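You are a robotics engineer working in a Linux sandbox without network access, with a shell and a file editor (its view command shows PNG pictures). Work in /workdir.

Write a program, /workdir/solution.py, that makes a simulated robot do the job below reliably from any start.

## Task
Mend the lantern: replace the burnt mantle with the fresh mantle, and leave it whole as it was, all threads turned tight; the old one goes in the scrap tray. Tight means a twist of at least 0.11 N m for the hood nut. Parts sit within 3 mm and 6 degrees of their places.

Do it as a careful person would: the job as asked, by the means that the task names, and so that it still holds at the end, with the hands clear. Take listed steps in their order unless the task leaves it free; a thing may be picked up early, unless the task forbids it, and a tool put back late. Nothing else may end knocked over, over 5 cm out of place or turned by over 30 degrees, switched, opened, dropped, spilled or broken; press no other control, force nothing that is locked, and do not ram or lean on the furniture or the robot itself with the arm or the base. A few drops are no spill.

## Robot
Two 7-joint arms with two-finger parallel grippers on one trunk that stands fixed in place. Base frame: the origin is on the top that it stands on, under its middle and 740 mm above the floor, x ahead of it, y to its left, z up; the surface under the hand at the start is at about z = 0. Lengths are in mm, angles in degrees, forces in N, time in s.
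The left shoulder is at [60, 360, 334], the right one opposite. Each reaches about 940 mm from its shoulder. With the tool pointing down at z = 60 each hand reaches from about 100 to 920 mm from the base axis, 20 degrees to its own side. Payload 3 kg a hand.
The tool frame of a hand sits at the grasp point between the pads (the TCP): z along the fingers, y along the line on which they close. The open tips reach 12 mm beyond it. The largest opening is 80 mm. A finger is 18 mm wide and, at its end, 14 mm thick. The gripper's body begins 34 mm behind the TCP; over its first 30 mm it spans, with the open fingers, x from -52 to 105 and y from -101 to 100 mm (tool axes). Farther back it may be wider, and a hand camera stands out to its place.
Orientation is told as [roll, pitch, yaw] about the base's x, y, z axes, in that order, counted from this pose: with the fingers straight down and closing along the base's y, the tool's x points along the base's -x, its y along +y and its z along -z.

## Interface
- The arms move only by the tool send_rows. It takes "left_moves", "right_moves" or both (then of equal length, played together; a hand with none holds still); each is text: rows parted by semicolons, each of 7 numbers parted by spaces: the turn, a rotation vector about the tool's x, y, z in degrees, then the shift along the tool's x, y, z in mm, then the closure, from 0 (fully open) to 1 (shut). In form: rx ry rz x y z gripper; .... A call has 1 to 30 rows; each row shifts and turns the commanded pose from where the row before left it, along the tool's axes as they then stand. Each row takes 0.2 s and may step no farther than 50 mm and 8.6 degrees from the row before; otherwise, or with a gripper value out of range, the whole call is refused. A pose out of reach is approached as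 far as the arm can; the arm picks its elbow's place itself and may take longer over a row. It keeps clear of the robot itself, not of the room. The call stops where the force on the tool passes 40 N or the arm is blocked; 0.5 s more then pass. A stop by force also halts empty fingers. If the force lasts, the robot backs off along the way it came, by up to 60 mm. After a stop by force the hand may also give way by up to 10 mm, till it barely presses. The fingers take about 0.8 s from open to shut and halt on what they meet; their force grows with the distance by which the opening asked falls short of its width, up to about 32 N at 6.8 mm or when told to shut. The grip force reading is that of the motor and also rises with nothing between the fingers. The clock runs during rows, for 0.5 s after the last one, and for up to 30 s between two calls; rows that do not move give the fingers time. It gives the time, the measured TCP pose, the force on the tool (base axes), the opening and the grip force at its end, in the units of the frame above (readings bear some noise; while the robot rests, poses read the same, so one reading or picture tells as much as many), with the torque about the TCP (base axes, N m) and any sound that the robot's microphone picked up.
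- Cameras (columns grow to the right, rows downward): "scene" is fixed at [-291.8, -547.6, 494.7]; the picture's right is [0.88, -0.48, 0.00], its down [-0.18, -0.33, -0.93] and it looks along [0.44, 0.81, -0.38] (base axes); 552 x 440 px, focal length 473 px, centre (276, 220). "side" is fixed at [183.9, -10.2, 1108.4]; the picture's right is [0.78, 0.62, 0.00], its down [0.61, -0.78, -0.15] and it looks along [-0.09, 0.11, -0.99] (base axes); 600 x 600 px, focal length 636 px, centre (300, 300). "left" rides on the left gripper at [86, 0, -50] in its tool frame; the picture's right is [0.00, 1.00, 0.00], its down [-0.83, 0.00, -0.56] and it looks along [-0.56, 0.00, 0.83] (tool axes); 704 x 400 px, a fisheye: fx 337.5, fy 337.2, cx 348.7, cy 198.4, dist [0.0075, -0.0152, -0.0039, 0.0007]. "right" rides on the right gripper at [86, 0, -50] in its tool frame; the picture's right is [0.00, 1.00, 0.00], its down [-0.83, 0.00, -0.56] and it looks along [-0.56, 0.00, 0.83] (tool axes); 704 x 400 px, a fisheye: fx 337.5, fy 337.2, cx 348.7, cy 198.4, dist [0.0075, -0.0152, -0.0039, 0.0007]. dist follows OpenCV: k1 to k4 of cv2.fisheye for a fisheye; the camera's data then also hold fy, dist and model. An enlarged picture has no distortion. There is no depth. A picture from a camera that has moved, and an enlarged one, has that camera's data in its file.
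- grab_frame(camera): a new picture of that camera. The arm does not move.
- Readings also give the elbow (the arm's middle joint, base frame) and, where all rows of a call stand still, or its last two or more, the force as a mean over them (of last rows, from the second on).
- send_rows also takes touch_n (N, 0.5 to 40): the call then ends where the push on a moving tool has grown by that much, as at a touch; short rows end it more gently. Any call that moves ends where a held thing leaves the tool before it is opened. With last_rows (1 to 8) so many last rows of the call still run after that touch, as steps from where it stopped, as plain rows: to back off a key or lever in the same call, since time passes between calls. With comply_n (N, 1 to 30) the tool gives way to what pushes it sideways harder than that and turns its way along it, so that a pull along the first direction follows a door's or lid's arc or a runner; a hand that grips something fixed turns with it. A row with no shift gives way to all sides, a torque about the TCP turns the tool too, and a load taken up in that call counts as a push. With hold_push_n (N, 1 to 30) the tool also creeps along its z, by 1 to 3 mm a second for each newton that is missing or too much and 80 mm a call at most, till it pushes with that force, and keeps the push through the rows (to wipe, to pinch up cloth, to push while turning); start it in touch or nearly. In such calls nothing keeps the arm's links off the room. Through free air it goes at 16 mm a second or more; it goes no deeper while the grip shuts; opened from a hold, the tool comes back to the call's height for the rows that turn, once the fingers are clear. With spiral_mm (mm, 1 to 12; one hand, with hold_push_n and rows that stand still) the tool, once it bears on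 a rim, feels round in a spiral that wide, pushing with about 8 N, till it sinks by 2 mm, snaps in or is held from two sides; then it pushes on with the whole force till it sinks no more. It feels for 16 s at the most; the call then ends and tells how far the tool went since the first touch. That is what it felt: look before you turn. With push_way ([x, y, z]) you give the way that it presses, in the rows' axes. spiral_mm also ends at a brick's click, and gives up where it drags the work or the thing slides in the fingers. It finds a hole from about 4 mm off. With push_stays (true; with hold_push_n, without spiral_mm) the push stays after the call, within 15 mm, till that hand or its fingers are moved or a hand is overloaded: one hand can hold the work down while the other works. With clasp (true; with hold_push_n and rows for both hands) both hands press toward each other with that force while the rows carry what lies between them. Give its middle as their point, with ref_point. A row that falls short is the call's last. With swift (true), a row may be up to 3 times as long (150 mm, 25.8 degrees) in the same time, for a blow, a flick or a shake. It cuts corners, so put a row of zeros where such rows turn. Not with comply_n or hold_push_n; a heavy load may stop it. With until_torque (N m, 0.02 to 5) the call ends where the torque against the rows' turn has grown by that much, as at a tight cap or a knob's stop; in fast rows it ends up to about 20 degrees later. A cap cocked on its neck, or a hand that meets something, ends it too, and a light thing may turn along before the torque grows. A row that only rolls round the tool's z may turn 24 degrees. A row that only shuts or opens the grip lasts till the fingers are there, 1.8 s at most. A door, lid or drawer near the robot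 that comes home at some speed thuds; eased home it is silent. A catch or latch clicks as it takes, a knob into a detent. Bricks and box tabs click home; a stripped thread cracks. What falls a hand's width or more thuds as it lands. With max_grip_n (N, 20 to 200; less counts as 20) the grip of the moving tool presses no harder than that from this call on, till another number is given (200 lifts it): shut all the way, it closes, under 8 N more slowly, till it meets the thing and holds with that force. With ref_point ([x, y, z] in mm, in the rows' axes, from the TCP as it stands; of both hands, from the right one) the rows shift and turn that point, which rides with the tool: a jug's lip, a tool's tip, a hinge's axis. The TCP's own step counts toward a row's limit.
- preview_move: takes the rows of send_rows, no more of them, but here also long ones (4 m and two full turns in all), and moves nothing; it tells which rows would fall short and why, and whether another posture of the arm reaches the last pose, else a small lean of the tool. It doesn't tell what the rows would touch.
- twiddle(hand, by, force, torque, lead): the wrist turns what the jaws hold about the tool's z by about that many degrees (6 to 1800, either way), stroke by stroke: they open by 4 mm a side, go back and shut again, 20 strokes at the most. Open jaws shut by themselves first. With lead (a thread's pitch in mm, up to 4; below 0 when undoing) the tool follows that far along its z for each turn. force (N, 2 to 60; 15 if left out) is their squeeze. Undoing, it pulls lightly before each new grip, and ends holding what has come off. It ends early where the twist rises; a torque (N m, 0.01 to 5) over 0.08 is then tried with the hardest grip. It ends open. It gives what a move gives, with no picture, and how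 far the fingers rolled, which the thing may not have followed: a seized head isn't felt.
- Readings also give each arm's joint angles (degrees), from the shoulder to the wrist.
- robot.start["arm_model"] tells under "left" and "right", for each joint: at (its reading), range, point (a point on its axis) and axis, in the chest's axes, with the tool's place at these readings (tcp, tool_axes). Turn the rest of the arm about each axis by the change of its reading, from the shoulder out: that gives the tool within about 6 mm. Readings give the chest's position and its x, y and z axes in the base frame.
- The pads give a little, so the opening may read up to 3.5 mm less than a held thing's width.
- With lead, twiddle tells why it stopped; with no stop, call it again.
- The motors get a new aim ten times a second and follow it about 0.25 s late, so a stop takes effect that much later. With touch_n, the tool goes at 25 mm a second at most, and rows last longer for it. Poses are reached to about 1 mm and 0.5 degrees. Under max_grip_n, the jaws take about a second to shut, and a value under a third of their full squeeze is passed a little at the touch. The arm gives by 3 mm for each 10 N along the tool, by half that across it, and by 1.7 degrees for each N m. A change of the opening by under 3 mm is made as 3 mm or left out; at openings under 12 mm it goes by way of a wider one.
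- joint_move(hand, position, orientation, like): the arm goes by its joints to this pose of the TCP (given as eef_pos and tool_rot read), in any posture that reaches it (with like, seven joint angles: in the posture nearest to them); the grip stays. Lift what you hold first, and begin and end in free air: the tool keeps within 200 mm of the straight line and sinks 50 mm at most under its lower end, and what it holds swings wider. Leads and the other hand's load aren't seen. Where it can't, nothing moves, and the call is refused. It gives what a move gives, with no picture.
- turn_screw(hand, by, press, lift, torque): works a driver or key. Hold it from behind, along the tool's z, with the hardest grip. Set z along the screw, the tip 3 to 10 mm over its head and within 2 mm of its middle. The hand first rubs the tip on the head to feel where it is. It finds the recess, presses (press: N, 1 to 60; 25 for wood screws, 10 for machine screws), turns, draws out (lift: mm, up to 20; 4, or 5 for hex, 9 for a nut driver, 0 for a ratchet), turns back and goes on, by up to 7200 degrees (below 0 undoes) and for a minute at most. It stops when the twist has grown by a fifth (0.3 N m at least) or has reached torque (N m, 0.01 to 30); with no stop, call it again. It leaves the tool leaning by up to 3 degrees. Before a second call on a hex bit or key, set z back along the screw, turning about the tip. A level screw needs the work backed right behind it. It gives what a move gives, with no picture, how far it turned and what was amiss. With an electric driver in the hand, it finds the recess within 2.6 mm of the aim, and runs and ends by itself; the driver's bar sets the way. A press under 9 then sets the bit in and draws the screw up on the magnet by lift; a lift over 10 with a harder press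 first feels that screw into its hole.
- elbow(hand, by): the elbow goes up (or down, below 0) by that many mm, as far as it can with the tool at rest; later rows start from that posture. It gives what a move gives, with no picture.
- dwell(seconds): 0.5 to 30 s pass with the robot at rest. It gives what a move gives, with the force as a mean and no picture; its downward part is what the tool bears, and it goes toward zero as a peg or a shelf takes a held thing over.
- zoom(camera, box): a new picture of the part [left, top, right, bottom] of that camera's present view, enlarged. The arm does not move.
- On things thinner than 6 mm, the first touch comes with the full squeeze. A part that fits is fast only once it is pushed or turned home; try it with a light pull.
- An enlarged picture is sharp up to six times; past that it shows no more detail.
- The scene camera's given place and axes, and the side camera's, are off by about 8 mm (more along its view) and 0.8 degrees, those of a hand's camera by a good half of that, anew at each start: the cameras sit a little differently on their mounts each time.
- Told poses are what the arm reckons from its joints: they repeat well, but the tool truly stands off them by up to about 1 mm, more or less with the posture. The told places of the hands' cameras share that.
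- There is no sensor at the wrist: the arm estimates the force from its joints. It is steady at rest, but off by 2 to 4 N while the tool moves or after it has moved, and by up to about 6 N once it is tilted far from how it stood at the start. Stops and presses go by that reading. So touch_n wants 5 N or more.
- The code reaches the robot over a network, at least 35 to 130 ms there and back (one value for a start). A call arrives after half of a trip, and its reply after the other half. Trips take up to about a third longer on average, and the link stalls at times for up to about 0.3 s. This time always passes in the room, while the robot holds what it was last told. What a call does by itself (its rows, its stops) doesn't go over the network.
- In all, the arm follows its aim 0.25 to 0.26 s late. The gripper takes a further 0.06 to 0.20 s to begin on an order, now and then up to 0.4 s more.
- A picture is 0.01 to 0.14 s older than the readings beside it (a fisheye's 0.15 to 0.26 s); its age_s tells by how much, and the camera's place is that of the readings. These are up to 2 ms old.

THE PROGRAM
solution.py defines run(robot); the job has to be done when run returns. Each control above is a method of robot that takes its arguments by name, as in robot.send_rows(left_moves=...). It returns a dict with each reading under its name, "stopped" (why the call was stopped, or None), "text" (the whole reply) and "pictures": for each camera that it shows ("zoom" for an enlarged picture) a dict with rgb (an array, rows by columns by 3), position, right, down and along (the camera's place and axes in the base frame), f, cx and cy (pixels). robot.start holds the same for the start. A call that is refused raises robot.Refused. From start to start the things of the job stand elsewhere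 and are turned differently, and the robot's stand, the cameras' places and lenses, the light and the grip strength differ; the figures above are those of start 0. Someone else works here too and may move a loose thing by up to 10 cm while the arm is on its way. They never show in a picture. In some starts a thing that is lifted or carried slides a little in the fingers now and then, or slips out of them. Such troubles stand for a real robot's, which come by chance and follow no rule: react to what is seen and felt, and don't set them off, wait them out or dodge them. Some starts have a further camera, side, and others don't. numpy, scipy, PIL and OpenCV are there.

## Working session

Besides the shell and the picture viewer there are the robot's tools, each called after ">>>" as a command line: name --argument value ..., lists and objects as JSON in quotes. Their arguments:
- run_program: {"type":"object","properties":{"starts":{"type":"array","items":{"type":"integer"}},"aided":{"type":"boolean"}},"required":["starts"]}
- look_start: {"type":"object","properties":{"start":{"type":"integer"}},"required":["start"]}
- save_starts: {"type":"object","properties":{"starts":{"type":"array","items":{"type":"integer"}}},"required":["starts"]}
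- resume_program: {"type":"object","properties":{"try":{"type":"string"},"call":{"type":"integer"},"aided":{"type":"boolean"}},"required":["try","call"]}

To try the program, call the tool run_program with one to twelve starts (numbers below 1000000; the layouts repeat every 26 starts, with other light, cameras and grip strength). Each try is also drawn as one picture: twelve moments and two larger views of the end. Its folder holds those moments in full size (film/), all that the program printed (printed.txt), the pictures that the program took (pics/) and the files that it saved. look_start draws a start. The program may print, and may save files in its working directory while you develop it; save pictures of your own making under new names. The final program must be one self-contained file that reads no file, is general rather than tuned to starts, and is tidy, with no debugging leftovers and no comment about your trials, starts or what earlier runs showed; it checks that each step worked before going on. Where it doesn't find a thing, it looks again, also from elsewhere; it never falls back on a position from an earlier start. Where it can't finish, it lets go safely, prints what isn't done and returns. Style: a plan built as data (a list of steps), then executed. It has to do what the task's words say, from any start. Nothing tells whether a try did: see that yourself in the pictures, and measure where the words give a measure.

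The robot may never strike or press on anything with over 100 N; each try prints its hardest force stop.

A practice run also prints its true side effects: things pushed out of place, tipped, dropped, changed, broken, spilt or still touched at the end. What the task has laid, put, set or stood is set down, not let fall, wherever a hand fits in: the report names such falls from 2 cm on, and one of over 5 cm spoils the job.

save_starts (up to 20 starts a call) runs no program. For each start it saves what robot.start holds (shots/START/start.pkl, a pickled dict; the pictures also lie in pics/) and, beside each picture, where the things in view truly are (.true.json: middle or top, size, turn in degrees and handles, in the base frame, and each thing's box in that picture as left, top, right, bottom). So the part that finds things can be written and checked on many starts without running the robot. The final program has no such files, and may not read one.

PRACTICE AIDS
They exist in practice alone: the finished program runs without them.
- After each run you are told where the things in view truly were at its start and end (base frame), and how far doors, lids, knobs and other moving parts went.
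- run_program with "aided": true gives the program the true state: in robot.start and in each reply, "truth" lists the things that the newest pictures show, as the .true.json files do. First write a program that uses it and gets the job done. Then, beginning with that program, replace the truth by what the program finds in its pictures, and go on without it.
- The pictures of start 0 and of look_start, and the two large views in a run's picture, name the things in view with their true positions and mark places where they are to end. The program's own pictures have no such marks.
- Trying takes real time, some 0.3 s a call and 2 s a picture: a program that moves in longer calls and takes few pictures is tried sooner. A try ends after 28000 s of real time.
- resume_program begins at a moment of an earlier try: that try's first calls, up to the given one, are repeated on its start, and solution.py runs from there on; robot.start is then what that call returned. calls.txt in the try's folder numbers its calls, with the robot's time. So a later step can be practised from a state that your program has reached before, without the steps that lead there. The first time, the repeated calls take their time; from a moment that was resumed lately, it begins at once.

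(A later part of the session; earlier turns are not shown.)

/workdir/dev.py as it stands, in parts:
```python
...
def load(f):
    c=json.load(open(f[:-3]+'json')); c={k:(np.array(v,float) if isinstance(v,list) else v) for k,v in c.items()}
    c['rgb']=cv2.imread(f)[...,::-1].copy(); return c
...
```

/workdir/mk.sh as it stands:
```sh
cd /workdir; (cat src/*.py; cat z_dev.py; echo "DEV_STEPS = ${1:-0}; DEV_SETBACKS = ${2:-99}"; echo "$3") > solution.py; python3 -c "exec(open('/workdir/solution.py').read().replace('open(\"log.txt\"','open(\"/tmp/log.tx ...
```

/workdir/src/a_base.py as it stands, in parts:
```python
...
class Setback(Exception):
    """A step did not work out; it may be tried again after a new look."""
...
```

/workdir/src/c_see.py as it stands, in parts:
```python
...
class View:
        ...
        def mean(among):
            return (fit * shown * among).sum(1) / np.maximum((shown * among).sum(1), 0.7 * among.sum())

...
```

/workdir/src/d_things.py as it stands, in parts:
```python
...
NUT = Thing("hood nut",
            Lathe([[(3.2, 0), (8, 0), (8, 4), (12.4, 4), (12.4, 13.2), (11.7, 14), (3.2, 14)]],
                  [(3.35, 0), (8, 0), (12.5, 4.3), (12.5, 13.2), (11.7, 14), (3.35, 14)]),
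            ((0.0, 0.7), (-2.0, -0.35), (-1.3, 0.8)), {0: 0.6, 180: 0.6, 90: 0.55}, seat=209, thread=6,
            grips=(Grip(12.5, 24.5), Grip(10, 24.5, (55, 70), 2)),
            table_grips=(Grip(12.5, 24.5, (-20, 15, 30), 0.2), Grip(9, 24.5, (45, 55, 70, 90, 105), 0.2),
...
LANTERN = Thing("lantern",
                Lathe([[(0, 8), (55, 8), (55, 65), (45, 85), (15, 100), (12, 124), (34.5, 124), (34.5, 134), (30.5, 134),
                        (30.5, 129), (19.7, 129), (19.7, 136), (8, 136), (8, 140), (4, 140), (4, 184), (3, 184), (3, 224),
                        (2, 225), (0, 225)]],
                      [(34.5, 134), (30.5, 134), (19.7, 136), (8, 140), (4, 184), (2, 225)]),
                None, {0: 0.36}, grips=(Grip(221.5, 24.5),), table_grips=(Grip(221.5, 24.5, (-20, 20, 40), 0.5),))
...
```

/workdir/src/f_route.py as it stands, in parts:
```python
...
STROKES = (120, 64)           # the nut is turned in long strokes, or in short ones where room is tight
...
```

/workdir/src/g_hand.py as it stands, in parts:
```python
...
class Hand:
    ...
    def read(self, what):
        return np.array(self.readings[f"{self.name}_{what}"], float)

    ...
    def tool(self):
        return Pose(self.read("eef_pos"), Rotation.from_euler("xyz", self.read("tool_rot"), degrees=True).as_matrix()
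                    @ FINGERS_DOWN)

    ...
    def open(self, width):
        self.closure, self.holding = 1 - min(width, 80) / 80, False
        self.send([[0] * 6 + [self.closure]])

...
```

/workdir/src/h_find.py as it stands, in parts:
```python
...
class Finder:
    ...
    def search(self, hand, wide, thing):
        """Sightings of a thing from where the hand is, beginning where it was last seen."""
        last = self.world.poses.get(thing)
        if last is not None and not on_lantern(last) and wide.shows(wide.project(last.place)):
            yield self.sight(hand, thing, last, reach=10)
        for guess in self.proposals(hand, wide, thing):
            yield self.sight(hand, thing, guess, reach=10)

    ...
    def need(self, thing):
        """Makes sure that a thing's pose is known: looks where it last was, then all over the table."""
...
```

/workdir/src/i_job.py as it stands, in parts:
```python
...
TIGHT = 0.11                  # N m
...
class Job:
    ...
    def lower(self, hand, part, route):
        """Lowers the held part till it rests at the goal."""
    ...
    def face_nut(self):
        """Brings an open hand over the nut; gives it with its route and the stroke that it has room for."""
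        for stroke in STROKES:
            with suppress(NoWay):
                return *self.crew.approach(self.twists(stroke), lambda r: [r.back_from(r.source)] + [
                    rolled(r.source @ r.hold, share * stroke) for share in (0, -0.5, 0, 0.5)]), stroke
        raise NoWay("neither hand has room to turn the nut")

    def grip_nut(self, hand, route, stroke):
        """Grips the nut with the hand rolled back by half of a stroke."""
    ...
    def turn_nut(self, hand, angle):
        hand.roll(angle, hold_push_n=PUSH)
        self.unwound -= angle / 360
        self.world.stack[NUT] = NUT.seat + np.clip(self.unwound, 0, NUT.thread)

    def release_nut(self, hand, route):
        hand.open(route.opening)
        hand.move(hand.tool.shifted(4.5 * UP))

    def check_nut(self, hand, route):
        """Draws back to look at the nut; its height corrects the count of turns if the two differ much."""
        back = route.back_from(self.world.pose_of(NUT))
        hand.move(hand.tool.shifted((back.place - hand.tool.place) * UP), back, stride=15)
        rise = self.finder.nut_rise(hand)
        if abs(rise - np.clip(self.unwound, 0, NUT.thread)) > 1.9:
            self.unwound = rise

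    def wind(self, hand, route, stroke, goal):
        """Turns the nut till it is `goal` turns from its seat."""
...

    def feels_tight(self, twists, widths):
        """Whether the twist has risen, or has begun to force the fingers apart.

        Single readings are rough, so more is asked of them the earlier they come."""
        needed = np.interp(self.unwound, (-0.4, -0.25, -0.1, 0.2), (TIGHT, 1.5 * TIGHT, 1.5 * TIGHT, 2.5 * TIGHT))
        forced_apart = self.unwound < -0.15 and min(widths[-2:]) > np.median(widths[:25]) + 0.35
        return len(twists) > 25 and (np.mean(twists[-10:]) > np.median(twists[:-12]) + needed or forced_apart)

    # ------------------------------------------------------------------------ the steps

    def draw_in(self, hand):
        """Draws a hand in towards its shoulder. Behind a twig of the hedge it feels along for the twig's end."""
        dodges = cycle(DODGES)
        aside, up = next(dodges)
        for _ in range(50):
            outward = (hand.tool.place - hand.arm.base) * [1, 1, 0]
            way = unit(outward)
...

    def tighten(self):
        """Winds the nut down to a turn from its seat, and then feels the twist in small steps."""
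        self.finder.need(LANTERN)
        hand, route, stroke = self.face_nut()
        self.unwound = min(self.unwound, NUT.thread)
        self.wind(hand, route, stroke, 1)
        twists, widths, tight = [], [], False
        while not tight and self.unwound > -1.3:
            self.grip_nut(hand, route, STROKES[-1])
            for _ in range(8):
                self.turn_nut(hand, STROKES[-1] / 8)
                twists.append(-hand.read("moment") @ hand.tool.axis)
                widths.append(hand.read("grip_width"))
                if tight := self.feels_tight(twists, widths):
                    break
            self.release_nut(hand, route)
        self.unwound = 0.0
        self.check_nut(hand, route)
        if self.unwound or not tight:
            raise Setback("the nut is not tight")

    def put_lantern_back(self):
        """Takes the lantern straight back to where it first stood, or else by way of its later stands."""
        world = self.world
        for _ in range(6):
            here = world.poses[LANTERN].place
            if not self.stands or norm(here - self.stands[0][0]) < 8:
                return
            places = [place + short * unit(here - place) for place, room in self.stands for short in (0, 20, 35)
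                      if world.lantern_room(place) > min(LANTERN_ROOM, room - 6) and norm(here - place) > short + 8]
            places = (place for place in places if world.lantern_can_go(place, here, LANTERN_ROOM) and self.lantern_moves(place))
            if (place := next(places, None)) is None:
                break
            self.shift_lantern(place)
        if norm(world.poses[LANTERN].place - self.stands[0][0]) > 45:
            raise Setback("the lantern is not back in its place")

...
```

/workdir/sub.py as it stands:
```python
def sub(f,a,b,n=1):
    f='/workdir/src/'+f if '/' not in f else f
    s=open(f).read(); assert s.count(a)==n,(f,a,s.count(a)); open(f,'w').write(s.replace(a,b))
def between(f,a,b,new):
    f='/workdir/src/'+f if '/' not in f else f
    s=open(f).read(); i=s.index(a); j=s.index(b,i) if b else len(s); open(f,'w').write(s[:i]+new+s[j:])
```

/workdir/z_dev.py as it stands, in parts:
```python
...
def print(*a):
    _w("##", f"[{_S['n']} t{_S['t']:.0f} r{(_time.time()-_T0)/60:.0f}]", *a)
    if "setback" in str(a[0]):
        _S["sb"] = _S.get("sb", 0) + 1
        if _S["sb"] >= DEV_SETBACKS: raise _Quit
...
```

View /workdir/v/chk042.png

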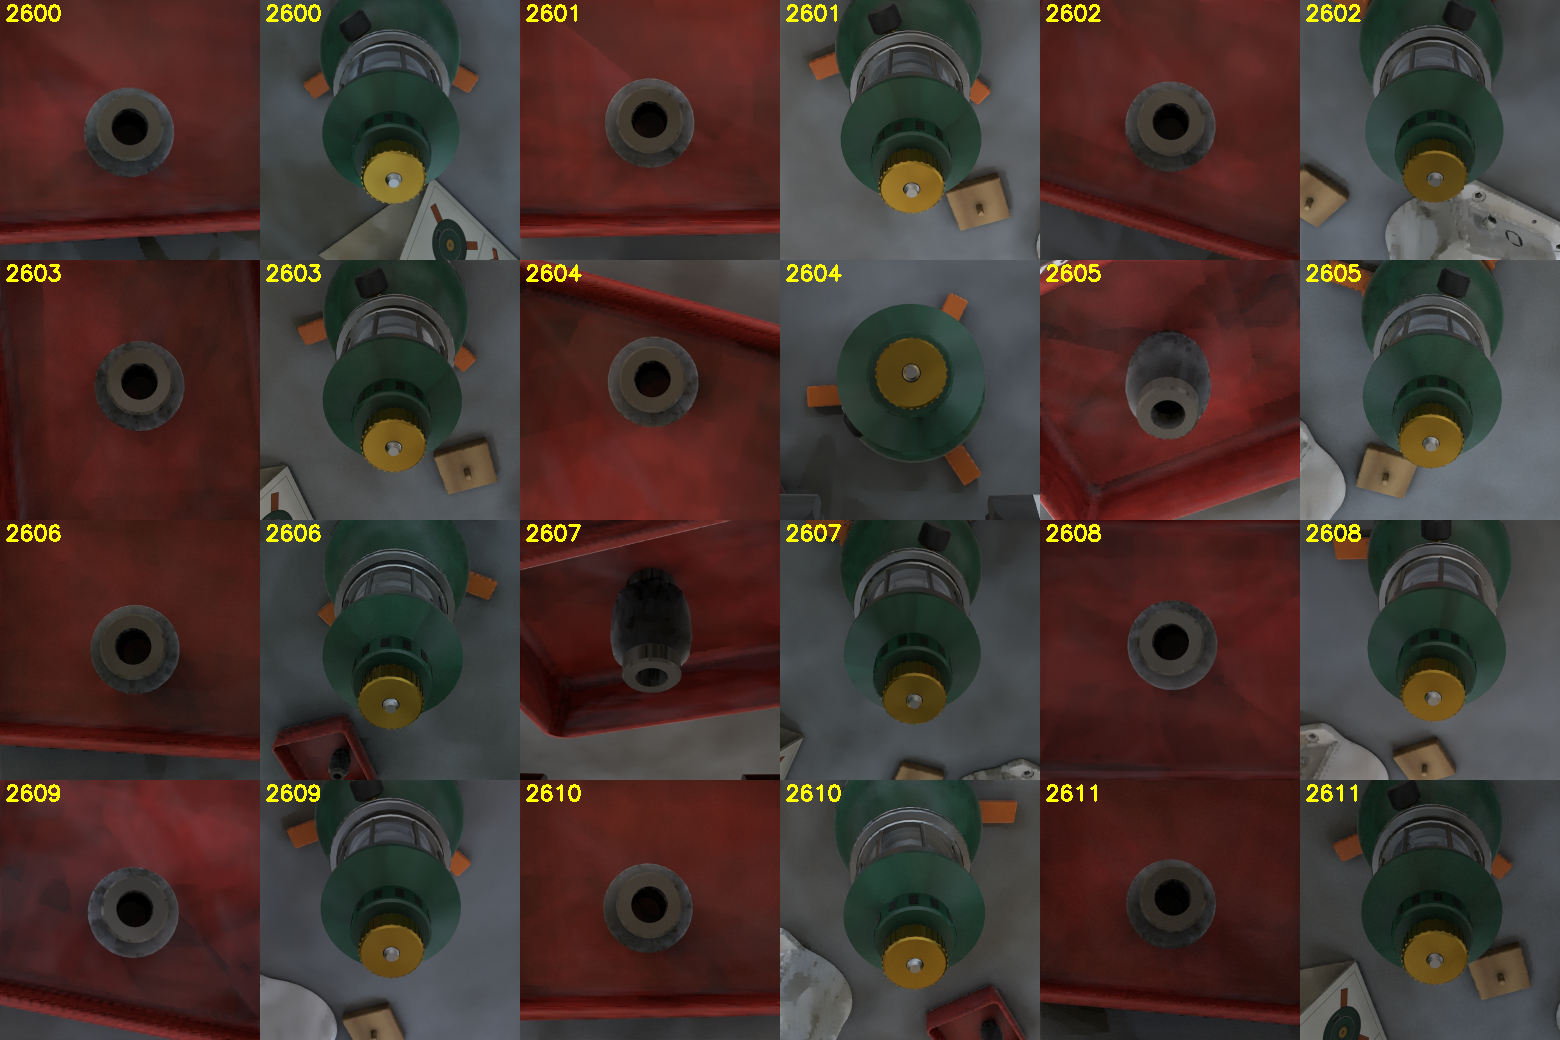

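```bash
cd /workdir; cat > tq.py <<'EOF'
import sys,re,glob,numpy as np
for d in sorted(glob.glob(f'runs/{sys.argv[1]}_start*'),key=lambda d:int(d.split('start')[1])):
    L=open(d+'/log.txt').read().split('tighten the nut')
    if len(L)<2: continue
    rows=[l for l in L[1].split('put the lantern back')[0].split('\n') if 'hold_push_n' in l and ' r1 ' in l]
    m=[float(re.search(r'M \(([^)]*)\)',l).group(1).split(',')[2]) for l in rows]; w=[float(re.search(r' w([\d.]+)',l).group(1)) for l in rows]
    print(d.split('start')[1].rjust(5),len(m),'base %.2f sd %.2f'%(np.median(m[:25]),np.std(m[:25])),'last',' '.join('%.2f'%(x-np.median(m[:25])) for x in m[-14:]),'dw %.1f'%(w[-1]-np.median(w[:25])))
EOF
python3 tq.py 040; python3 tq.py 041; tail -3 runs/042_start2607/calls.txt; grep -c . runs/042_start2607/calls.txt; grep -v -E 's (send_rows|zoom|joint_move|preview_move|grab_frame)$' runs/042_start2607/calls.txt | head
```

```text
    4 57 base -0.04 sd 0.05 last 0.09 0.00 0.03 0.04 0.21 0.09 0.04 0.14 0.04 0.05 0.30 0.22 0.20 0.33 dw -0.4
    8 60 base -0.01 sd 0.08 last 0.05 0.10 0.02 0.11 0.03 -0.02 0.19 0.06 0.22 0.12 0.33 0.11 0.14 0.26 dw -0.4
   12 60 base -0.03 sd 0.07 last 0.21 0.25 0.17 -0.01 0.10 0.16 0.14 0.18 0.27 0.10 0.15 0.11 0.18 0.24 dw -0.6
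   18 52 base 0.15 sd 0.07 last 0.05 -0.06 0.02 0.29 -0.15 -0.05 -0.04 0.22 0.04 0.07 0.33 0.31 0.42 0.33 dw 0.4
   23 57 base 0.04 sd 0.04 last -0.04 0.00 0.00 0.03 -0.05 0.03 0.09 0.03 0.08 0.20 0.22 0.26 0.27 0.22 dw -0.3
   25 59 base -0.15 sd 0.07 last -0.02 0.00 -0.02 -0.03 0.00 0.15 0.08 0.10 0.01 0.19 0.06 0.19 0.25 0.33 dw 0.0
   34 55 base 0.08 sd 0.07 last -0.07 -0.04 0.02 0.08 -0.05 0.04 0.01 0.08 0.01 0.05 0.08 0.04 0.13 0.10 dw 0.4
 1057 50 base 0.25 sd 0.10 last -0.04 -0.23 -0.16 0.08 0.05 -0.16 0.05 0.07 0.24 0.37 0.40 0.42 0.08 0.30 dw -0.4
 1077 58 base -0.01 sd 0.04 last -0.03 -0.02 0.01 0.07 0.15 0.13 0.18 0.15 0.12 0.19 0.23 0.23 0.13 0.15 dw 0.0
 1104 59 base 0.11 sd 0.06 last 0.01 0.02 0.07 -0.02 0.08 0.22 0.22 0.11 0.03 0.11 0.39 0.25 0.05 0.03 dw 0.3
   19 58 base 0.03 sd 0.07 last -0.04 -0.07 0.03 0.04 0.11 0.20 0.19 0.05 0.06 0.16 0.14 0.10 0.14 0.13 dw -0.2
   27 61 base -0.01 sd 0.07 last 0.02 0.06 0.08 0.10 -0.01 0.01 0.19 0.23 0.08 0.13 0.07 0.13 0.25 0.37 dw 0.0
   29 56 base 0.07 sd 0.12 last -0.02 -0.04 0.04 -0.06 0.23 0.10 0.01 0.05 0.19 0.06 0.27 0.18 0.24 0.33 dw 0.0
   31 61 base -0.06 sd 0.09 last 0.17 0.08 0.13 0.08 0.19 0.09 0.09 -0.04 0.16 0.10 0.14 0.11 0.17 0.44 dw 0.0
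   33 58 base 0.09 sd 0.06 last 0.00 -0.04 0.02 0.11 0.05 0.01 0.22 0.19 0.07 0.22 0.20 0.13 0.27 0.28 dw 0.0
   39 59 base 0.10 sd 0.05 last 0.04 0.12 0.10 -0.02 0.05 0.13 0.12 0.22 0.22 0.17 0.24 0.21 0.10 0.10 dw 0.5
   41 58 base 0.07 sd 0.10 last 0.00 0.07 -0.07 -0.06 0.00 -0.15 0.06 0.03 0.27 0.02 0.18 0.16 0.26 0.40 dw 0.0
   42 57 base -0.09 sd 0.08 last -0.01 -0.12 0.00 -0.12 0.02 0.03 0.29 0.10 0.22 0.21 0.17 0.19 0.32 0.13 dw 0.0
   43 59 base -0.04 sd 0.07 last -0.08 0.04 0.07 -0.03 0.12 0.13 0.13 0.10 0.13 0.15 0.17 0.11 0.25 0.27 dw 0.0
   46 56 base -0.06 sd 0.09 last 0.02 0.04 0.12 0.02 0.08 0.08 0.29 0.20 0.11 0.20 0.28 0.29 0.27 0.25 dw 0.3
844 1321.5 s joint_move
845 1323.8 s joint_move
846 1324.7 s joint_move
846
```

```bash
cd /workdir; sed -n 80,100p z_dev.py; ls runs/040_start4; cat > tq2.py <<'EOF'
import sys,re,glob,numpy as np,pickle
M=[]
for run in sys.argv[1:]:
  for d in sorted(glob.glob(f'runs/{run}_start*'),key=lambda d:int(d.split('start')[1])):
    txt=open(d+'/log.txt').read(); L=txt.split('tighten the nut')
    if len(L)<2 or 'is mended' not in txt: continue
    n0=int(re.findall(r'## \[(\d+) ',L[0])[-1])
    rows=[l for l in L[1].split('put the lantern back')[0].split('\n') if 'hold_push_n' in l and ' r1 ' in l]
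    m=np.array([float(re.search(r'M \(([^)]*)\)',l).group(1).split(',')[2]) for l in rows]); m-=np.median(m[:25]); M.append(np.r_[m,np.full(90-len(m),np.nan)])
    F=pickle.load(open(glob.glob(d+'/*.pkl')[0],'rb')); F=F['fits'] if isinstance(F,dict) else F
    t=[(f['n'],f['truth']['hood nut']) for f in F if f['thing']=='hood nut' and 'hood nut' in f['truth'] and 'lantern hood' in f['truth']]
    hood={f['n']:f['truth'].get('lantern hood') for f in F}
    key=[k for k in t[0][1] if 'turn' in k or 'yaw' in k][0]
    first=t[0][1][key]
    print(run,d.split('start')[1].rjust(5),'steps',len(m),'over %d'%(len(m)*8-360),' '.join('%d:%.0f/%.1f'%(n-n0,(x[key]-first+180)%360-180,x['centre'][2]) for n,x in t if n>n0))
M=np.array(M); print(' '.join('%d:%.2f(%d)'%(i*8+8-360,np.nanmean(M[:,i]),np.isfinite(M[:,i]).sum()) for i in range(32,62) if np.isfinite(M[:,i]).any()))
EOF
python3 tq2.py 040 041
```

```text
    except _Quit: pass
    except Exception:
        _w("## CRASH", _tb.format_exc()); builtins.print(_tb.format_exc()[-500:])
    finally:
        w = _S["job"].world
        _w("## world", {t.name: _f(p.place) for t, p in w.poses.items()}, {t.name: h for t, h in w.stack.items()}, "cpu %.0f" % _time.process_time())
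        _pickle.dump(dict(fits=_S["fits"], short=_S.get("short", []), stack={t.name: h for t, h in w.stack.items()}, bare=w.bare, aside=w.uncharted.aside, poses={t.name: (p.place, p.frame) for t, p in w.poses.items()}), open("fits.pkl", "wb"))
        _log.close()
        lines = [l for l in open("log.txt") if l.startswith("##")]
        builtins.print("setbacks", sum("setback" in l for l in lines), lines[-2][:150])
DEV_DROPS = {}
_deliver = Job.deliver
def _dropping(self, hand, part, route):
    key = (part.name, "on" if on_lantern(route.goal) else "off")
    if key in DEV_DROPS and (on_lantern(route.goal) or on_lantern(route.source)):
        lifted, *halts = route.transit()
        hand.move(lifted, stride=12)
        hand.move(*halts[:-1], stride=25)
        hand.move(hand.tool.towards(halts[-1], DEV_DROPS.pop(key)), stride=25)
        hand.open(route.opening); hand.closure = 1; hand.send([[0] * 6 + [1]]) 
        _w("## INJECTED drop of", part.name, _f(hand.tool.place))
calls.txt
film
film.png
fits.pkl
log.txt
pics
printed.txt
solution.py
040     4 steps 57 over 96 7:119/222.0 59:-117/219.0 111:133/217.0 212:50/216.0
040     8 steps 60 over 120 9:-13/222.0 61:114/219.0 113:-12/217.0 217:-89/216.0
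040    12 steps 60 over 120 9:123/222.0 61:-125/219.0 113:107/217.0 217:29/216.0
040    18 steps 52 over 56 8:116/222.0 60:-133/219.0 112:113/217.0 203:91/216.0
040    23 steps 57 over 96 9:124/222.0 61:-116/219.0 113:131/217.0 214:50/216.0
040    25 steps 59 over 112 7:126/222.0 59:-105/219.0 111:144/217.0 214:57/216.0
040    34 steps 55 over 80 8:118/222.0 60:-124/219.0 112:124/217.0 206:63/216.0
040  1057 steps 50 over 40 8:115/222.0 112:101/217.0
040  1077 steps 58 over 104 8:116/222.0 60:-135/219.0 112:106/217.0 214:60/216.0
040  1104 steps 59 over 112 12:100/222.0 64:-135/219.0 116:113/217.0 219:76/216.0
041    19 steps 58 over 104 9:94/222.0 61:-150/219.0 113:89/217.0 215:18/216.0
041    27 steps 61 over 128 11:122/222.0 63:-116/219.0 115:123/217.0 220:30/216.0
041    29 steps 56 over 88 7:119/222.0 59:-124/219.0 111:122/217.0 206:55/216.0
041    31 steps 61 over 128 8:106/222.0 60:-126/219.0 112:120/217.0 217:20/216.0
041    33 steps 58 over 104 8:124/222.0 60:-119/219.0 112:121/217.0 214:43/216.0
041    39 steps 59 over 112 8:126/222.0 60:-125/219.0 112:110/217.0 215:53/216.0
041    41 steps 58 over 104 10:115/222.0 62:-126/219.0 114:113/217.0 216:34/216.0
041    42 steps 57 over 96 9:117/222.0 61:-124/219.0 113:120/217.0 214:51/216.0
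041    43 steps 59 over 112 8:125/222.0 60:-105/219.0 112:141/217.0 215:56/216.0
041    46 steps 56 over 88 7:105/222.0 59:-136/219.0 111:104/217.0 206:45/216.0
-96:-0.01(20) -88:-0.03(20) -80:-0.04(20) -72:-0.02(20) -64:-0.01(20) -56:-0.02(20) -48:-0.05(20) -40:0.00(20) -32:0.01(20) -24:-0.03(20) -16:-0.02(20) -8:-0.01(20) 0:0.00(20) 8:0.04(20) 16:0.06(20) 24:0.09(20) 32:0.07(20) 40:0.10(20) 48:0.14(19) 56:0.12(19) 64:0.14(18) 72:0.15(18) 80:0.18(18) 88:0.19(17) 96:0.20(15) 104:0.17(12) 112:0.16(8) 120:0.23(4) 128:0.41(2)
```

```bash
cd /workdir; for s in 18 34 1104; do echo == $s; awk '/tighten the nut/{f=1} /put the lantern back/{f=0} f' runs/040_start$s/log.txt | grep send_ | tail -27 | sed -E 's/^([0-9]+) \w+ send_ (t[0-9]+) (r[0-9]+) (\{[^}]*\})? *(\([^)]*\)) (h[0-9]+) t[0-9]+ F (\([^)]*\)) M (\([^)]*\)) (w[0-9.]+).*/\1 \3 \4 \5 \6 F\7 M\8 \9/; s/\{.hold_push_n.: 11\}/PUSH/; s/\{.max_grip_n.: 200\}/SHUT/'; done
```

```text
== 18
733 r1 PUSH (220.3,125.0,225.1) h208 F(1.1,-2.9,11.4) M(-0.25,0.05,0.09) w23.6
734 r1  (220.3,124.9,225.0) h208 F(0.8,1.1,0.2) M(-0.19,0.15,0.09) w40.8
735 r1  (219.2,124.5,225.1) h208 F(1.1,1.0,0.0) M(-0.20,0.26,0.12) w40.8
736 r3  (219.5,125.0,225.2) h273 F(2.1,1.6,-0.3) M(-0.18,0.14,0.17) w40.8
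737 r1  (218.0,125.1,224.9) h272 F(1.4,0.7,0.7) M(-0.20,0.01,0.13) w40.8
738 r1 SHUT (218.6,125.6,224.9) h272 F(2.4,1.1,0.8) M(-0.05,0.03,0.31) w24.0
739 r1 PUSH (219.6,125.6,224.6) h263 F(3.1,1.1,5.6) M(-0.35,-0.01,0.17) w23.6
740 r1 PUSH (219.9,125.7,224.4) h256 F(3.1,-3.7,11.0) M(-0.10,0.19,0.44) w23.6
741 r1 PUSH (220.1,125.6,224.3) h248 F(2.8,-3.4,12.1) M(-0.11,-0.07,0.00) w23.6
742 r1 PUSH (220.4,125.7,224.1) h240 F(4.3,-2.3,10.3) M(-0.33,-0.11,0.10) w23.6
743 r1 PUSH (220.2,125.6,224.0) h232 F(4.5,-1.5,11.7) M(-0.13,-0.07,0.11) w23.6
744 r1 PUSH (220.2,125.5,224.0) h224 F(4.3,-2.2,10.1) M(-0.21,0.07,0.37) w23.6
745 r1 PUSH (220.4,125.3,223.8) h216 F(4.9,-5.9,12.4) M(-0.17,0.26,0.19) w23.6
746 r1 PUSH (220.0,125.1,223.6) h208 F(3.7,-5.4,10.3) M(-0.05,0.08,0.22) w23.6
747 r1  (219.8,124.9,223.5) h208 F(0.6,0.5,1.4) M(-0.06,0.13,0.04) w40.8
748 r1  (218.5,125.4,223.6) h208 F(0.7,1.5,-0.3) M(-0.12,-0.02,0.04) w40.8
749 r3  (218.3,125.7,223.5) h272 F(0.0,1.3,0.4) M(-0.09,-0.05,0.16) w40.8
750 r1  (219.4,125.0,226.0) h272 F(0.3,0.5,0.5) M(-0.19,0.04,0.22) w40.8
751 r1 SHUT (219.1,125.1,225.7) h272 F(0.8,1.3,-0.5) M(-0.28,0.16,0.13) w23.6
752 r1 PUSH (219.3,125.6,225.4) h264 F(-2.0,-0.6,8.8) M(-0.26,0.05,0.48) w23.6
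753 r1 PUSH (219.5,125.9,225.2) h256 F(-1.8,-0.3,10.8) M(-0.29,0.13,0.46) w23.6
754 r1 PUSH (219.7,125.8,224.7) h248 F(0.6,-1.4,10.8) M(-0.38,-0.07,0.57) w24.0
755 r1 PUSH (220.0,125.7,223.7) h240 F(0.9,0.4,8.8) M(-0.47,-0.06,0.48) w24.0
756 r1  (220.1,125.7,223.7) h240 F(-0.3,1.8,-0.7) M(-0.43,-0.02,0.31) w40.0
757 r1  (219.0,125.3,223.7) h240 F(0.5,1.5,0.5) M(-0.32,0.20,0.10) w40.0
758 r5  (219.7,125.1,291.0) h240 F(0.5,1.8,-1.8) M(-0.26,0.13,0.11) w40.0
759 r1  (218.6,125.6,291.0) h240 F(0.9,2.2,-1.4) M(-0.41,0.22,0.07) w40.0
== 34
750 r3  (204.0,-66.9,225.4) h163 F(2.3,0.3,-0.1) M(0.20,0.19,0.04) w40.6
751 r1  (204.5,-66.1,225.2) h162 F(1.8,-0.1,-0.3) M(0.16,0.14,0.04) w40.6
752 r1 SHUT (204.5,-66.4,225.2) h162 F(2.1,-1.8,-0.3) M(0.11,0.19,-0.03) w23.8
753 r1 PUSH (204.7,-66.4,225.1) h154 F(-1.2,4.8,10.8) M(-0.03,-0.04,0.01) w23.8
754 r1 PUSH (204.8,-66.3,225.0) h146 F(-1.3,3.7,11.6) M(0.25,0.14,0.01) w23.8
755 r1 PUSH (204.9,-66.2,224.9) h137 F(-0.8,4.0,12.3) M(0.14,0.14,0.04) w23.8
756 r1 PUSH (205.0,-66.1,224.9) h129 F(1.1,1.6,8.8) M(0.22,0.28,0.10) w23.8
757 r1 PUSH (205.0,-66.1,224.8) h121 F(-0.3,3.4,11.2) M(0.22,0.15,0.16) w23.8
758 r1 PUSH (205.1,-66.1,224.7) h113 F(3.4,1.8,10.9) M(0.24,0.34,0.03) w23.8
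759 r1 PUSH (205.2,-66.1,224.6) h106 F(1.9,2.2,11.3) M(0.24,-0.07,0.12) w23.8
760 r1 PUSH (205.2,-66.1,224.4) h98 F(1.9,0.3,8.8) M(0.15,0.13,0.09) w23.8
761 r1  (205.2,-66.0,224.3) h98 F(0.6,0.0,1.9) M(0.12,0.08,0.03) w40.6
762 r1  (204.2,-65.8,225.6) h98 F(0.4,0.2,1.9) M(0.19,0.14,0.03) w40.6
763 r3  (204.3,-65.6,225.5) h162 F(3.1,0.3,1.2) M(0.14,0.21,0.05) w40.6
764 r1  (204.9,-67.0,225.6) h162 F(2.3,1.0,1.5) M(0.10,0.22,0.02) w40.6
765 r1 SHUT (204.8,-66.7,225.4) h162 F(2.7,2.7,1.4) M(0.02,0.19,0.06) w23.4
766 r1 PUSH (204.9,-66.7,225.3) h154 F(1.0,5.3,8.2) M(0.03,0.30,0.16) w23.4
767 r1 PUSH (204.9,-66.6,225.3) h146 F(-0.3,6.6,10.6) M(0.14,0.15,0.09) w23.4
768 r1 PUSH (205.0,-66.6,225.2) h138 F(0.0,6.1,10.0) M(0.15,0.17,0.13) w23.4
769 r1 PUSH (204.9,-66.9,225.2) h130 F(0.4,6.3,10.7) M(-0.01,0.22,0.16) w23.8
770 r1 PUSH (205.0,-66.8,225.1) h122 F(0.5,6.7,11.2) M(-0.01,0.28,0.12) w23.4
771 r1 PUSH (205.2,-66.9,225.0) h114 F(-0.1,5.3,11.2) M(0.14,0.21,0.21) w23.8
772 r1 PUSH (205.5,-66.7,224.9) h106 F(-0.3,6.4,11.0) M(0.14,0.11,0.18) w23.8
773 r1  (205.5,-66.6,224.8) h106 F(1.1,1.1,0.6) M(0.03,0.11,-0.03) w40.6
774 r1  (205.4,-66.8,225.8) h106 F(1.5,1.4,-0.2) M(0.00,0.13,0.05) w40.6
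775 r5  (204.5,-67.0,290.6) h106 F(2.0,0.0,-0.1) M(0.03,0.13,-0.01) w40.6
776 r4  (204.7,-66.6,290.1) h130 F(2.2,0.2,-0.7) M(0.08,0.27,0.02) w40.6
== 1104
737 r1 PUSH (134.0,1.6,224.5) h336 F(-2.1,-4.0,10.7) M(0.11,-0.08,0.13) w23.7
738 r1 PUSH (134.0,1.6,224.4) h328 F(-2.0,-3.1,10.3) M(0.14,-0.10,0.18) w23.7
739 r1  (133.9,1.4,224.3) h328 F(-1.6,1.0,-0.4) M(0.06,-0.20,0.06) w40.8
740 r1  (133.9,1.5,224.3) h328 F(-1.5,1.1,-0.3) M(0.05,-0.19,0.06) w40.8
741 r3  (133.7,1.6,224.6) h33 F(-1.1,0.8,0.7) M(0.01,-0.26,0.11) w40.8
742 r1  (133.0,0.3,225.6) h32 F(-2.1,0.6,1.3) M(0.02,-0.28,0.28) w40.8
743 r1 SHUT (132.9,0.7,225.5) h31 F(-2.0,2.2,1.3) M(-0.08,-0.23,0.13) w23.7
744 r1 PUSH (132.6,1.0,225.3) h24 F(0.7,-3.1,10.5) M(0.23,0.12,0.09) w23.7
745 r1 PUSH (132.7,1.2,225.2) h16 F(1.2,-0.9,9.3) M(-0.10,0.14,0.19) w23.7
746 r1 PUSH (132.5,1.2,225.0) h8 F(1.1,0.3,8.9) M(0.02,-0.12,0.33) w23.7
747 r1 PUSH (132.7,1.4,224.6) h360 F(-3.8,3.0,8.8) M(0.00,-0.19,0.33) w24.0
748 r1 PUSH (132.5,1.5,223.5) h352 F(-0.1,1.8,9.7) M(0.05,-0.05,0.22) w24.3
749 r1 PUSH (133.0,1.5,223.3) h343 F(1.6,-0.8,12.3) M(0.09,0.12,0.14) w24.0
750 r1 PUSH (133.0,1.5,223.1) h336 F(1.0,1.9,8.0) M(-0.16,-0.11,0.22) w23.7
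751 r1 PUSH (133.2,1.4,223.1) h328 F(1.4,-0.8,12.2) M(0.12,-0.10,0.50) w23.7
752 r1  (133.2,1.3,223.0) h328 F(-0.7,0.4,2.6) M(0.13,-0.14,0.26) w40.8
753 r1  (132.9,0.5,223.2) h328 F(0.1,0.2,1.8) M(0.10,-0.04,0.12) w40.8
754 r3  (133.1,0.4,222.9) h32 F(-0.5,0.9,2.8) M(0.07,-0.07,0.07) w40.8
755 r1  (133.0,1.5,226.0) h32 F(-1.3,1.6,0.5) M(-0.17,-0.08,0.05) w40.8
756 r1 SHUT (133.3,1.5,226.1) h32 F(-1.3,1.1,1.3) M(-0.03,-0.08,0.09) w23.7
757 r1 PUSH (133.7,1.6,225.5) h24 F(0.0,-2.8,6.8) M(0.17,-0.10,0.36) w24.0
758 r1 PUSH (133.6,1.5,224.6) h16 F(-1.8,-4.8,8.9) M(0.16,-0.19,0.16) w24.3
759 r1 PUSH (133.4,1.6,223.7) h8 F(-0.4,0.9,8.4) M(0.04,-0.12,0.14) w24.0
760 r1  (133.3,1.5,223.6) h8 F(-1.9,0.8,1.1) M(0.03,-0.11,0.10) w40.8
761 r1  (133.5,1.5,224.9) h8 F(-2.0,0.6,0.2) M(-0.02,-0.16,0.11) w40.8
762 r5  (133.1,1.2,290.7) h8 F(-3.0,0.4,-0.5) M(0.08,-0.26,0.02) w40.8
763 r2  (133.0,1.3,290.2) h360 F(-0.9,0.5,0.4) M(0.09,-0.13,0.10) w40.8
```

```bash
cd /workdir; cp solution.py clean042.py; cat > solution.py <<'EOF'
import numpy as np
def run(robot):
    s=robot.start
    h=min(("left","right"),key=lambda n:s[n+"_eef_pos"][2])
    def rows(t,**k): return robot.send_rows(**{h+"_moves":t},**k)
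    def truth():
        r=robot.grab_frame(camera=h); tr=r["truth"]; tr=tr if isinstance(tr,list) else tr["things"]
        return " ".join("%s %s %s"%(t["name"][:12],np.round(t["centre"][:2]),[v for k,v in t.items() if "turn" in k or "yaw" in k]) for t in tr if t["name"] in("hood nut","lantern hood","burnt mantle") or t["name"]=="fresh mantle")
    z0=s[h+"_eef_pos"][2]
    for stroke in range(9):
        m=[];w=[]
        for i in range(8):
            r=rows("0 0 8 0 0 0 1",hold_push_n=11); m.append(r[h+"_moment"][2]); w.append(r[h+"_grip_width"])
            if "sound" in r["text"].lower() or r["stopped"]: print(r["text"][-200:])
        z=r[h+"_eef_pos"][2]
        r=rows("0 0 0 0 0 0 0.49"); free=r[h+"_moment"][2]
        rows("0 0 0 0 0 -4.5 0.49"); r=rows(";".join(["0 0 -21.33 0 0 0 0.49"]*3))
        print(stroke,"M",np.round(m,2),"mean %.2f"%np.mean(m),"free %.2f"%free,"w",min(w),max(w),"dz %.1f"%(z-z0),truth())
        rows("0 0 0 0 0 %.2f 0.49"%(r[h+"_eef_pos"][2]-z0)); rows("0 0 0 0 0 0 1",max_grip_n=200)
    rows("0 0 0 0 0 0 0.49"); rows("0 0 0 0 0 -40 0.49")
EOF
awk '/tighten the nut/{f=1} f' runs/040_start34/log.txt | grep max_grip | tail -4 | cut -c1-60;  awk '/tighten the nut/{f=1} f' runs/040_start18/log.txt | grep max_grip | tail -4 | cut -c1-60; sed -n 737,741p runs/040_start34/calls.txt
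```

```text
739 left send_ t1141 r1 {'max_grip_n': 200} (204.3,-66.6,225
752 left send_ t1152 r1 {'max_grip_n': 200} (204.5,-66.4,225
765 left send_ t1164 r1 {'max_grip_n': 200} (204.8,-66.7,225
788 left send_ t1189 r1 {'max_grip_n': 200} (205.6,-65.8,224
725 right send_ t1071 r1 {'max_grip_n': 200} (219.4,124.6,22
738 right send_ t1082 r1 {'max_grip_n': 200} (218.6,125.6,22
751 right send_ t1093 r1 {'max_grip_n': 200} (219.1,125.1,22
769 right send_ t1112 r1 {'max_grip_n': 200} (217.3,123.7,22
737 1138.7 s send_rows
738 1139.5 s send_rows
739 1140.6 s send_rows
740 1141.4 s send_rows
741 1142.2 s send_rows
```

>>> resume_program --try "040_start34" --call 739 --aided true

```text
start 34: the program ran to its end; ended at 1248 s after 128 calls; force stops 0; side effects: lan base was pushed out of place; picture: runs/043_start34/film.png
truly, at the start (base frame, mm): fresh mantle middle [199.0, -296.0, 31.0], turned -108.0 degrees; lantern globe middle [110.0, -150.0, 157.0], turned 90.0 degrees; globe guard middle [110.0, -150.0, 158.0], turned 90.0 degrees; lantern hood middle [110.0, -150.0, 198.0], turned 90.0 degrees; hood nut middle [110.0, -150.0, 216.0], turned 90.0 degrees; burnt mantle middle [110.0, -150.0, 159.0], turned 90.0 degrees; scrap tray inside top [171.0, 101.0, 4.0], turned 119.0 degrees
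truly, at the end (base frame, mm): fresh mantle middle [205.0, -66.0, 159.0], turned 152.0 degrees; lantern globe middle [206.0, -67.0, 157.0], turned 85.0 degrees; globe guard middle [205.0, -66.0, 158.0], turned 84.0 degrees; lantern hood middle [205.0, -67.0, 198.0], turned 86.0 degrees; hood nut middle [205.0, -67.0, 216.0], turned 100.0 degrees; burnt mantle middle [186.0, 109.0, 23.0], turned 79.0 degrees; scrap tray inside top [171.0, 101.0, 4.0], turned 119.0 degrees; lantern base middle [186.0, -65.0, 113.0], turned 85.0 degrees; scrap tray middle [171.0, 101.0, 15.0], turned 119.0 degrees; mantle block middle [181.0, -327.0, 13.0], turned 115.0 degrees
0 M [ 0.    0.06 -0.04  0.09  0.02  0.18 -0.06  0.02] mean 0.03 free 0.07 w 23.8 23.8 dz -0.6 fresh mantle [205. -66.] [156.0] lantern hood [206. -66.] [88.0] hood nut [206. -67.] [-99.0] burnt mantle [186. 109.] [79.0]
1 M [0.13 0.   0.08 0.02 0.06 0.05 0.12 0.07] mean 0.07 free 0.03 w 23.4 23.8 dz -1.9 fresh mantle [205. -66.] [155.0] lantern hood [206. -66.] [88.0] hood nut [206. -67.] [-155.0] burnt mantle [186. 109.] [79.0]
2 M [-0.07  0.13  0.02  0.17  0.16  0.26  0.18  0.25] mean 0.14 free 0.08 w 23.8 24.2 dz -1.5 fresh mantle [205. -68.] [154.0] lantern hood [206. -69.] [91.0] hood nut [206. -69.] [162.0] burnt mantle [186. 109.] [79.0]
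3 M [0.15 0.19 0.17 0.22 0.29 0.32 0.35 0.56] mean 0.28 free 0.25 w 23.4 23.8 dz -1.7 fresh mantle [205. -67.] [153.0] lantern hood [205. -68.] [90.0] hood nut [205. -68.] [117.0] burnt mantle [186. 109.] [79.0]
4 M [0.23 0.29 0.15 0.12 0.32 0.57 0.32 0.12] mean 0.27 free 0.00 w 23.8 24.2 dz -2.1 fresh mantle [205. -66.] [152.0] lantern hood [205. -67.] [88.0] hood nut [205. -67.] [104.0] burnt mantle [186. 109.] [79.0]
5 M [-0.06  0.29  0.25  0.2   0.09  0.41  0.31  0.17] mean 0.21 free 0.10 w 23.8 24.2 dz -2.1 fresh mantle [205. -66.] [152.0] lantern hood [205. -67.] [87.0] hood nut [205. -67.] [103.0] burnt mantle [186. 109.] [79.0]
6 M [ 0.1   0.25  0.25  0.33 -0.03  0.39  0.34  0.2 ] mean 0.23 free 0.06 w 23.8 24.2 dz -2.0 fresh mantle [205. -66.] [152.0] lantern hood [205. -67.] [87.0] hood nut [205. -67.] [102.0] burnt mantle [186. 109.] [79.0]
7 M [0.14 0.37 0.34 0.32 0.13 0.29 0.36 0.23] mean 0.27 free 0.05 w 23.8 24.2 dz -1.9 fresh mantle [205. -66.] [152.0] lantern hood [205. -67.] [86.0] hood nut [205. -67.] [101.0] burnt mantle [186. 109.] [79.0]
8 M [0.16 0.14 0.42 0.31 0.19 0.33 0.39 0.3 ] mean 0.28 free 0.09 w 23.8 24.2 dz -2.0 fresh mantle [205. -66.] [152.0] lantern hood [205. -67.] [86.0] hood nut [205. -67.] [100.0] burnt mantle [186. 109.] [79.0]
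```

```bash
cd /workdir; grep -il -E "crack|strip" runs/*/log.txt runs/*/printed.txt 2>/dev/null | head; sed -i 's/print(stroke,"M"/print(stroke,"G",grip,"M"/; s/^        z=r\[h+"_eef_pos"\]\[2\]/        z=r[h+"_eef_pos"][2]; grip=r[h+"_finger_force"]/; s/range(9)/range(7)/; s/ in("hood nut","lantern hood","burnt mantle") or t\["name"\]=="fresh mantle")/ in("hood nut","fresh mantle"))/' solution.py; for s in 040_start1104 041_start31 040_start1057; do awk '/tighten the nut/{f=1} /put the lantern back/{f=0} f' runs/$s/log.txt | grep max_grip | tail -4 | cut -d' ' -f1 | xargs; done
```

```text
717 730 743 756
699 712 725 738
715 728 741 754
```

>>> resume_program --try "040_start18" --call 712 --aided true

```text
start 18: the program ran to its end; ended at 1141 s after 100 calls; force stops 0; side effects: lan base was pushed out of place; picture: runs/044_start18/film.png
truly, at the start (base frame, mm): fresh mantle middle [299.0, 343.0, 19.0], turned 46.0 degrees; lantern globe middle [240.0, 200.0, 157.0], turned -90.0 degrees; globe guard middle [240.0, 200.0, 158.0], turned -90.0 degrees; lantern hood middle [240.0, 200.0, 198.0], turned -90.0 degrees; hood nut middle [240.0, 200.0, 216.0], turned -90.0 degrees; burnt mantle middle [240.0, 200.0, 159.0], turned -90.0 degrees; scrap tray inside top [143.0, -46.0, 4.0], turned -54.0 degrees; leaflet middle [440.0, 604.0, 133.0], turned -101.0 degrees; mantle block middle [230.0, 400.0, 13.0], turned -90.0 degrees; lantern base middle [259.0, 200.0, 113.0], turned -90.0 degrees
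truly, at the end (base frame, mm): fresh mantle middle [219.0, 125.0, 159.0], turned 103.0 degrees; lantern globe middle [220.0, 126.0, 157.0], turned -95.0 degrees; globe guard middle [218.0, 126.0, 158.0], turned -96.0 degrees; lantern hood middle [218.0, 125.0, 198.0], turned -97.0 degrees; hood nut middle [219.0, 125.0, 216.0], turned -8.0 degrees; burnt mantle middle [157.0, -65.0, 23.0], turned -111.0 degrees; scrap tray inside top [143.0, -46.0, 4.0], turned -54.0 degrees; lantern base middle [238.0, 123.0, 113.0], turned -94.0 degrees; scrap tray middle [143.0, -46.0, 15.0], turned -54.0 degrees; mantle block middle [230.0, 400.0, 13.0], turned -90.0 degrees
0 G 33.7 M [0.02 0.16 0.03 0.22 0.17 0.06 0.03 0.19] mean 0.11 free 0.20 w 23.6 23.6 dz -0.9 fresh mantle [220. 125.] [107.0] hood nut [220. 125.] [130.0]
1 G 34.1 M [ 0.03  0.1  -0.05  0.17  0.27  0.28  0.18  0.18] mean 0.15 free 0.08 w 23.6 23.6 dz -1.2 fresh mantle [220. 125.] [108.0] hood nut [220. 125.] [71.0]
2 G 33.8 M [ 0.19  0.4  -0.03  0.09  0.08  0.31  0.3   0.05] mean 0.17 free -0.03 w 23.6 23.6 dz -0.6 fresh mantle [219. 125.] [107.0] hood nut [220. 124.] [17.0]
3 G 34.1 M [0.44 0.54 0.63 0.43 0.21 0.24 0.4  0.42] mean 0.41 free 0.24 w 23.6 24.0 dz -2.9 fresh mantle [217. 124.] [106.0] hood nut [217. 123.] [-5.0]
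4 G 33.9 M [ 0.31  0.3   0.46  0.55  0.43 -0.06  0.44  0.34] mean 0.35 free 0.03 w 23.6 24.0 dz -3.1 fresh mantle [218. 125.] [105.0] hood nut [218. 124.] [-6.0]
5 G 33.8 M [0.26 0.16 0.42 0.4  0.28 0.42 0.37 0.39] mean 0.34 free 0.14 w 23.6 24.0 dz -3.1 fresh mantle [219. 125.] [104.0] hood nut [219. 124.] [-7.0]
6 G 33.7 M [0.28 0.03 0.36 0.58 0.24 0.07 0.49 0.62] mean 0.33 free 0.31 w 23.6 24.0 dz -3.0 fresh mantle [219. 125.] [103.0] hood nut [219. 125.] [-8.0]
```

```bash
cd /workdir; cat > tq3.py <<'EOF'
import sys,re,glob,numpy as np
R=[]
for run in sys.argv[1:]:
  for d in sorted(glob.glob(f'runs/{run}_start*'),key=lambda d:int(d.split('start')[1])):
    try: txt=open(d+'/log.txt').read()
    except OSError: continue
    L=txt.split('tighten the nut')
    if len(L)<2 or 'is mended' not in txt: continue
    rows=[l for l in L[1].split('put the lantern back')[0].split('\n') if 'hold_push_n' in l and ' r1 ' in l]
    m=np.array([float(re.search(r'M \(([^)]*)\)',l).group(1).split(',')[2]) for l in rows])
    s=np.array([m[i:i+8].mean() for i in range(0,len(m),8)]); free=s[:4].mean(); R+=list(s[:4]-free)
    print(run,d.split('start')[1].rjust(5),'free %.2f'%free,' '.join('%5.2f'%x for x in s-free),len(m)%8)
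print('sd',np.std(R)*(4/3)**.5)
EOF
python3 tq3.py 039 040 041
```

```text
039    24 free 0.03  0.04 -0.00 -0.03 -0.01 -0.01  0.09  0.24 5
039    40 free 0.11 -0.00 -0.00  0.01 -0.00 -0.01 -0.05  0.15  0.42 1
040     4 free -0.03  0.00 -0.03  0.00  0.03 -0.03  0.02  0.12  0.32 1
040     8 free -0.01  0.04 -0.04  0.00 -0.00 -0.02  0.01  0.09  0.21 4
040    12 free -0.01 -0.02 -0.03  0.03  0.02 -0.03  0.09  0.12  0.15 4
040    18 free 0.14  0.05 -0.00 -0.01 -0.04  0.02  0.06  0.35 4
040    23 free 0.03 -0.00  0.03  0.01 -0.04 -0.06 -0.01  0.16  0.23 1
040    25 free -0.16  0.03  0.01  0.00 -0.05 -0.00 -0.03  0.08  0.26 3
040    34 free 0.08  0.07  0.01 -0.02 -0.06 -0.04 -0.01  0.07 7
040  1057 free 0.24  0.01 -0.05 -0.03  0.07 -0.05  0.19  0.20 2
040  1077 free -0.01 -0.01  0.01  0.02 -0.02 -0.02 -0.00  0.17  0.14 2
040  1104 free 0.11  0.03 -0.00 -0.01 -0.02 -0.04  0.03  0.14  0.11 3
041    19 free 0.01  0.09  0.01 -0.00 -0.10 -0.04  0.07  0.15  0.16 2
041    27 free -0.01  0.00 -0.02  0.01  0.01  0.01  0.02  0.09  0.19 5
041    29 free 0.11  0.10 -0.05 -0.09  0.05 -0.05 -0.01  0.13 0
041    31 free -0.08  0.03  0.00  0.02 -0.05 -0.03 -0.00  0.12  0.21 5
041    33 free 0.08  0.06 -0.00 -0.02 -0.04 -0.00 -0.01  0.14  0.28 2
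041    39 free 0.10  0.04  0.00 -0.03 -0.00 -0.01  0.02  0.14  0.13 3
041    41 free 0.06  0.04  0.00 -0.04 -0.00 -0.06 -0.05  0.08  0.34 2
041    42 free -0.09 -0.02 -0.03  0.06 -0.00 -0.04 -0.07  0.19  0.13 1
041    43 free -0.07  0.04 -0.01 -0.02 -0.01  0.00  0.03  0.14  0.24 3
041    46 free -0.03  0.11 -0.05 -0.06 -0.01  0.06  0.01  0.21 0
sd 0.042017932228845804
```

```bash
cd /workdir; cat > e.py <<'EOF'
from sub import *
between('i_job.py','    def feels_tight(self','    # ------------------------------------------------------------------------ the steps','''    def feel_twist(self, hand, route):
        """Turns the nut on by a short stroke in small steps; gives the mean twist, as single readings are rough."""
        twists = []
        self.grip_nut(hand, route, STROKES[-1])
        for _ in range(8):
            self.turn_nut(hand, STROKES[-1] / 8)
            twists.append(-hand.read("moment") @ hand.tool.axis)
        self.release_nut(hand, route)
        return np.mean(twists)

''')
between('i_job.py','    def tighten(self):','    def put_lantern_back','''    def tighten(self):
        """Winds the nut down to a turn from its seat, and then on till two strokes have met the twist that is asked."""
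        self.finder.need(LANTERN)
        hand, route, stroke = self.face_nut()
        self.unwound = min(self.unwound, NUT.thread)
        self.wind(hand, route, stroke, 1)
        twists, tight = [], []
        while len(tight) < 2 and self.unwound > -1.3:
            twists.append(self.feel_twist(hand, route))
            rises = np.subtract(twists, np.median(twists[:5]))[3:]
            tight = rises[rises > TIGHT]
        self.unwound = 0.0
        self.check_nut(hand, route)
        if self.unwound or len(tight) < 2:
            raise Setback("the nut is not tight")
        print(f"  its twist rose by {tight[-1]:.2f} N m")

''')
EOF
python3 e.py; cat > /tmp/x.py <<'EOF'
import numpy as np
for seq in ([0.1,-0.05,-0.09,0.05,-0.05,-0.01,0.13,0.2,0.2],[0,0,0,0.2,0.22,0.2],[0,0,0.2,0.2,0.22,0.2,0.2,0.2]):
    tw=[];tight=[]
    for t in seq:
        tw.append(t); rises=np.subtract(tw,np.median(tw[:5]))[3:]; tight=rises[rises>0.11]
        if len(tight)>=2: break
    print(len(tw),tight)
EOF
python3 /tmp/x.py
```

```text
8 [0.18 0.25]
5 [0.2  0.22]
8 []
```

```bash
cd /workdir; ./mk.sh 0 8
```

```text
ok
```

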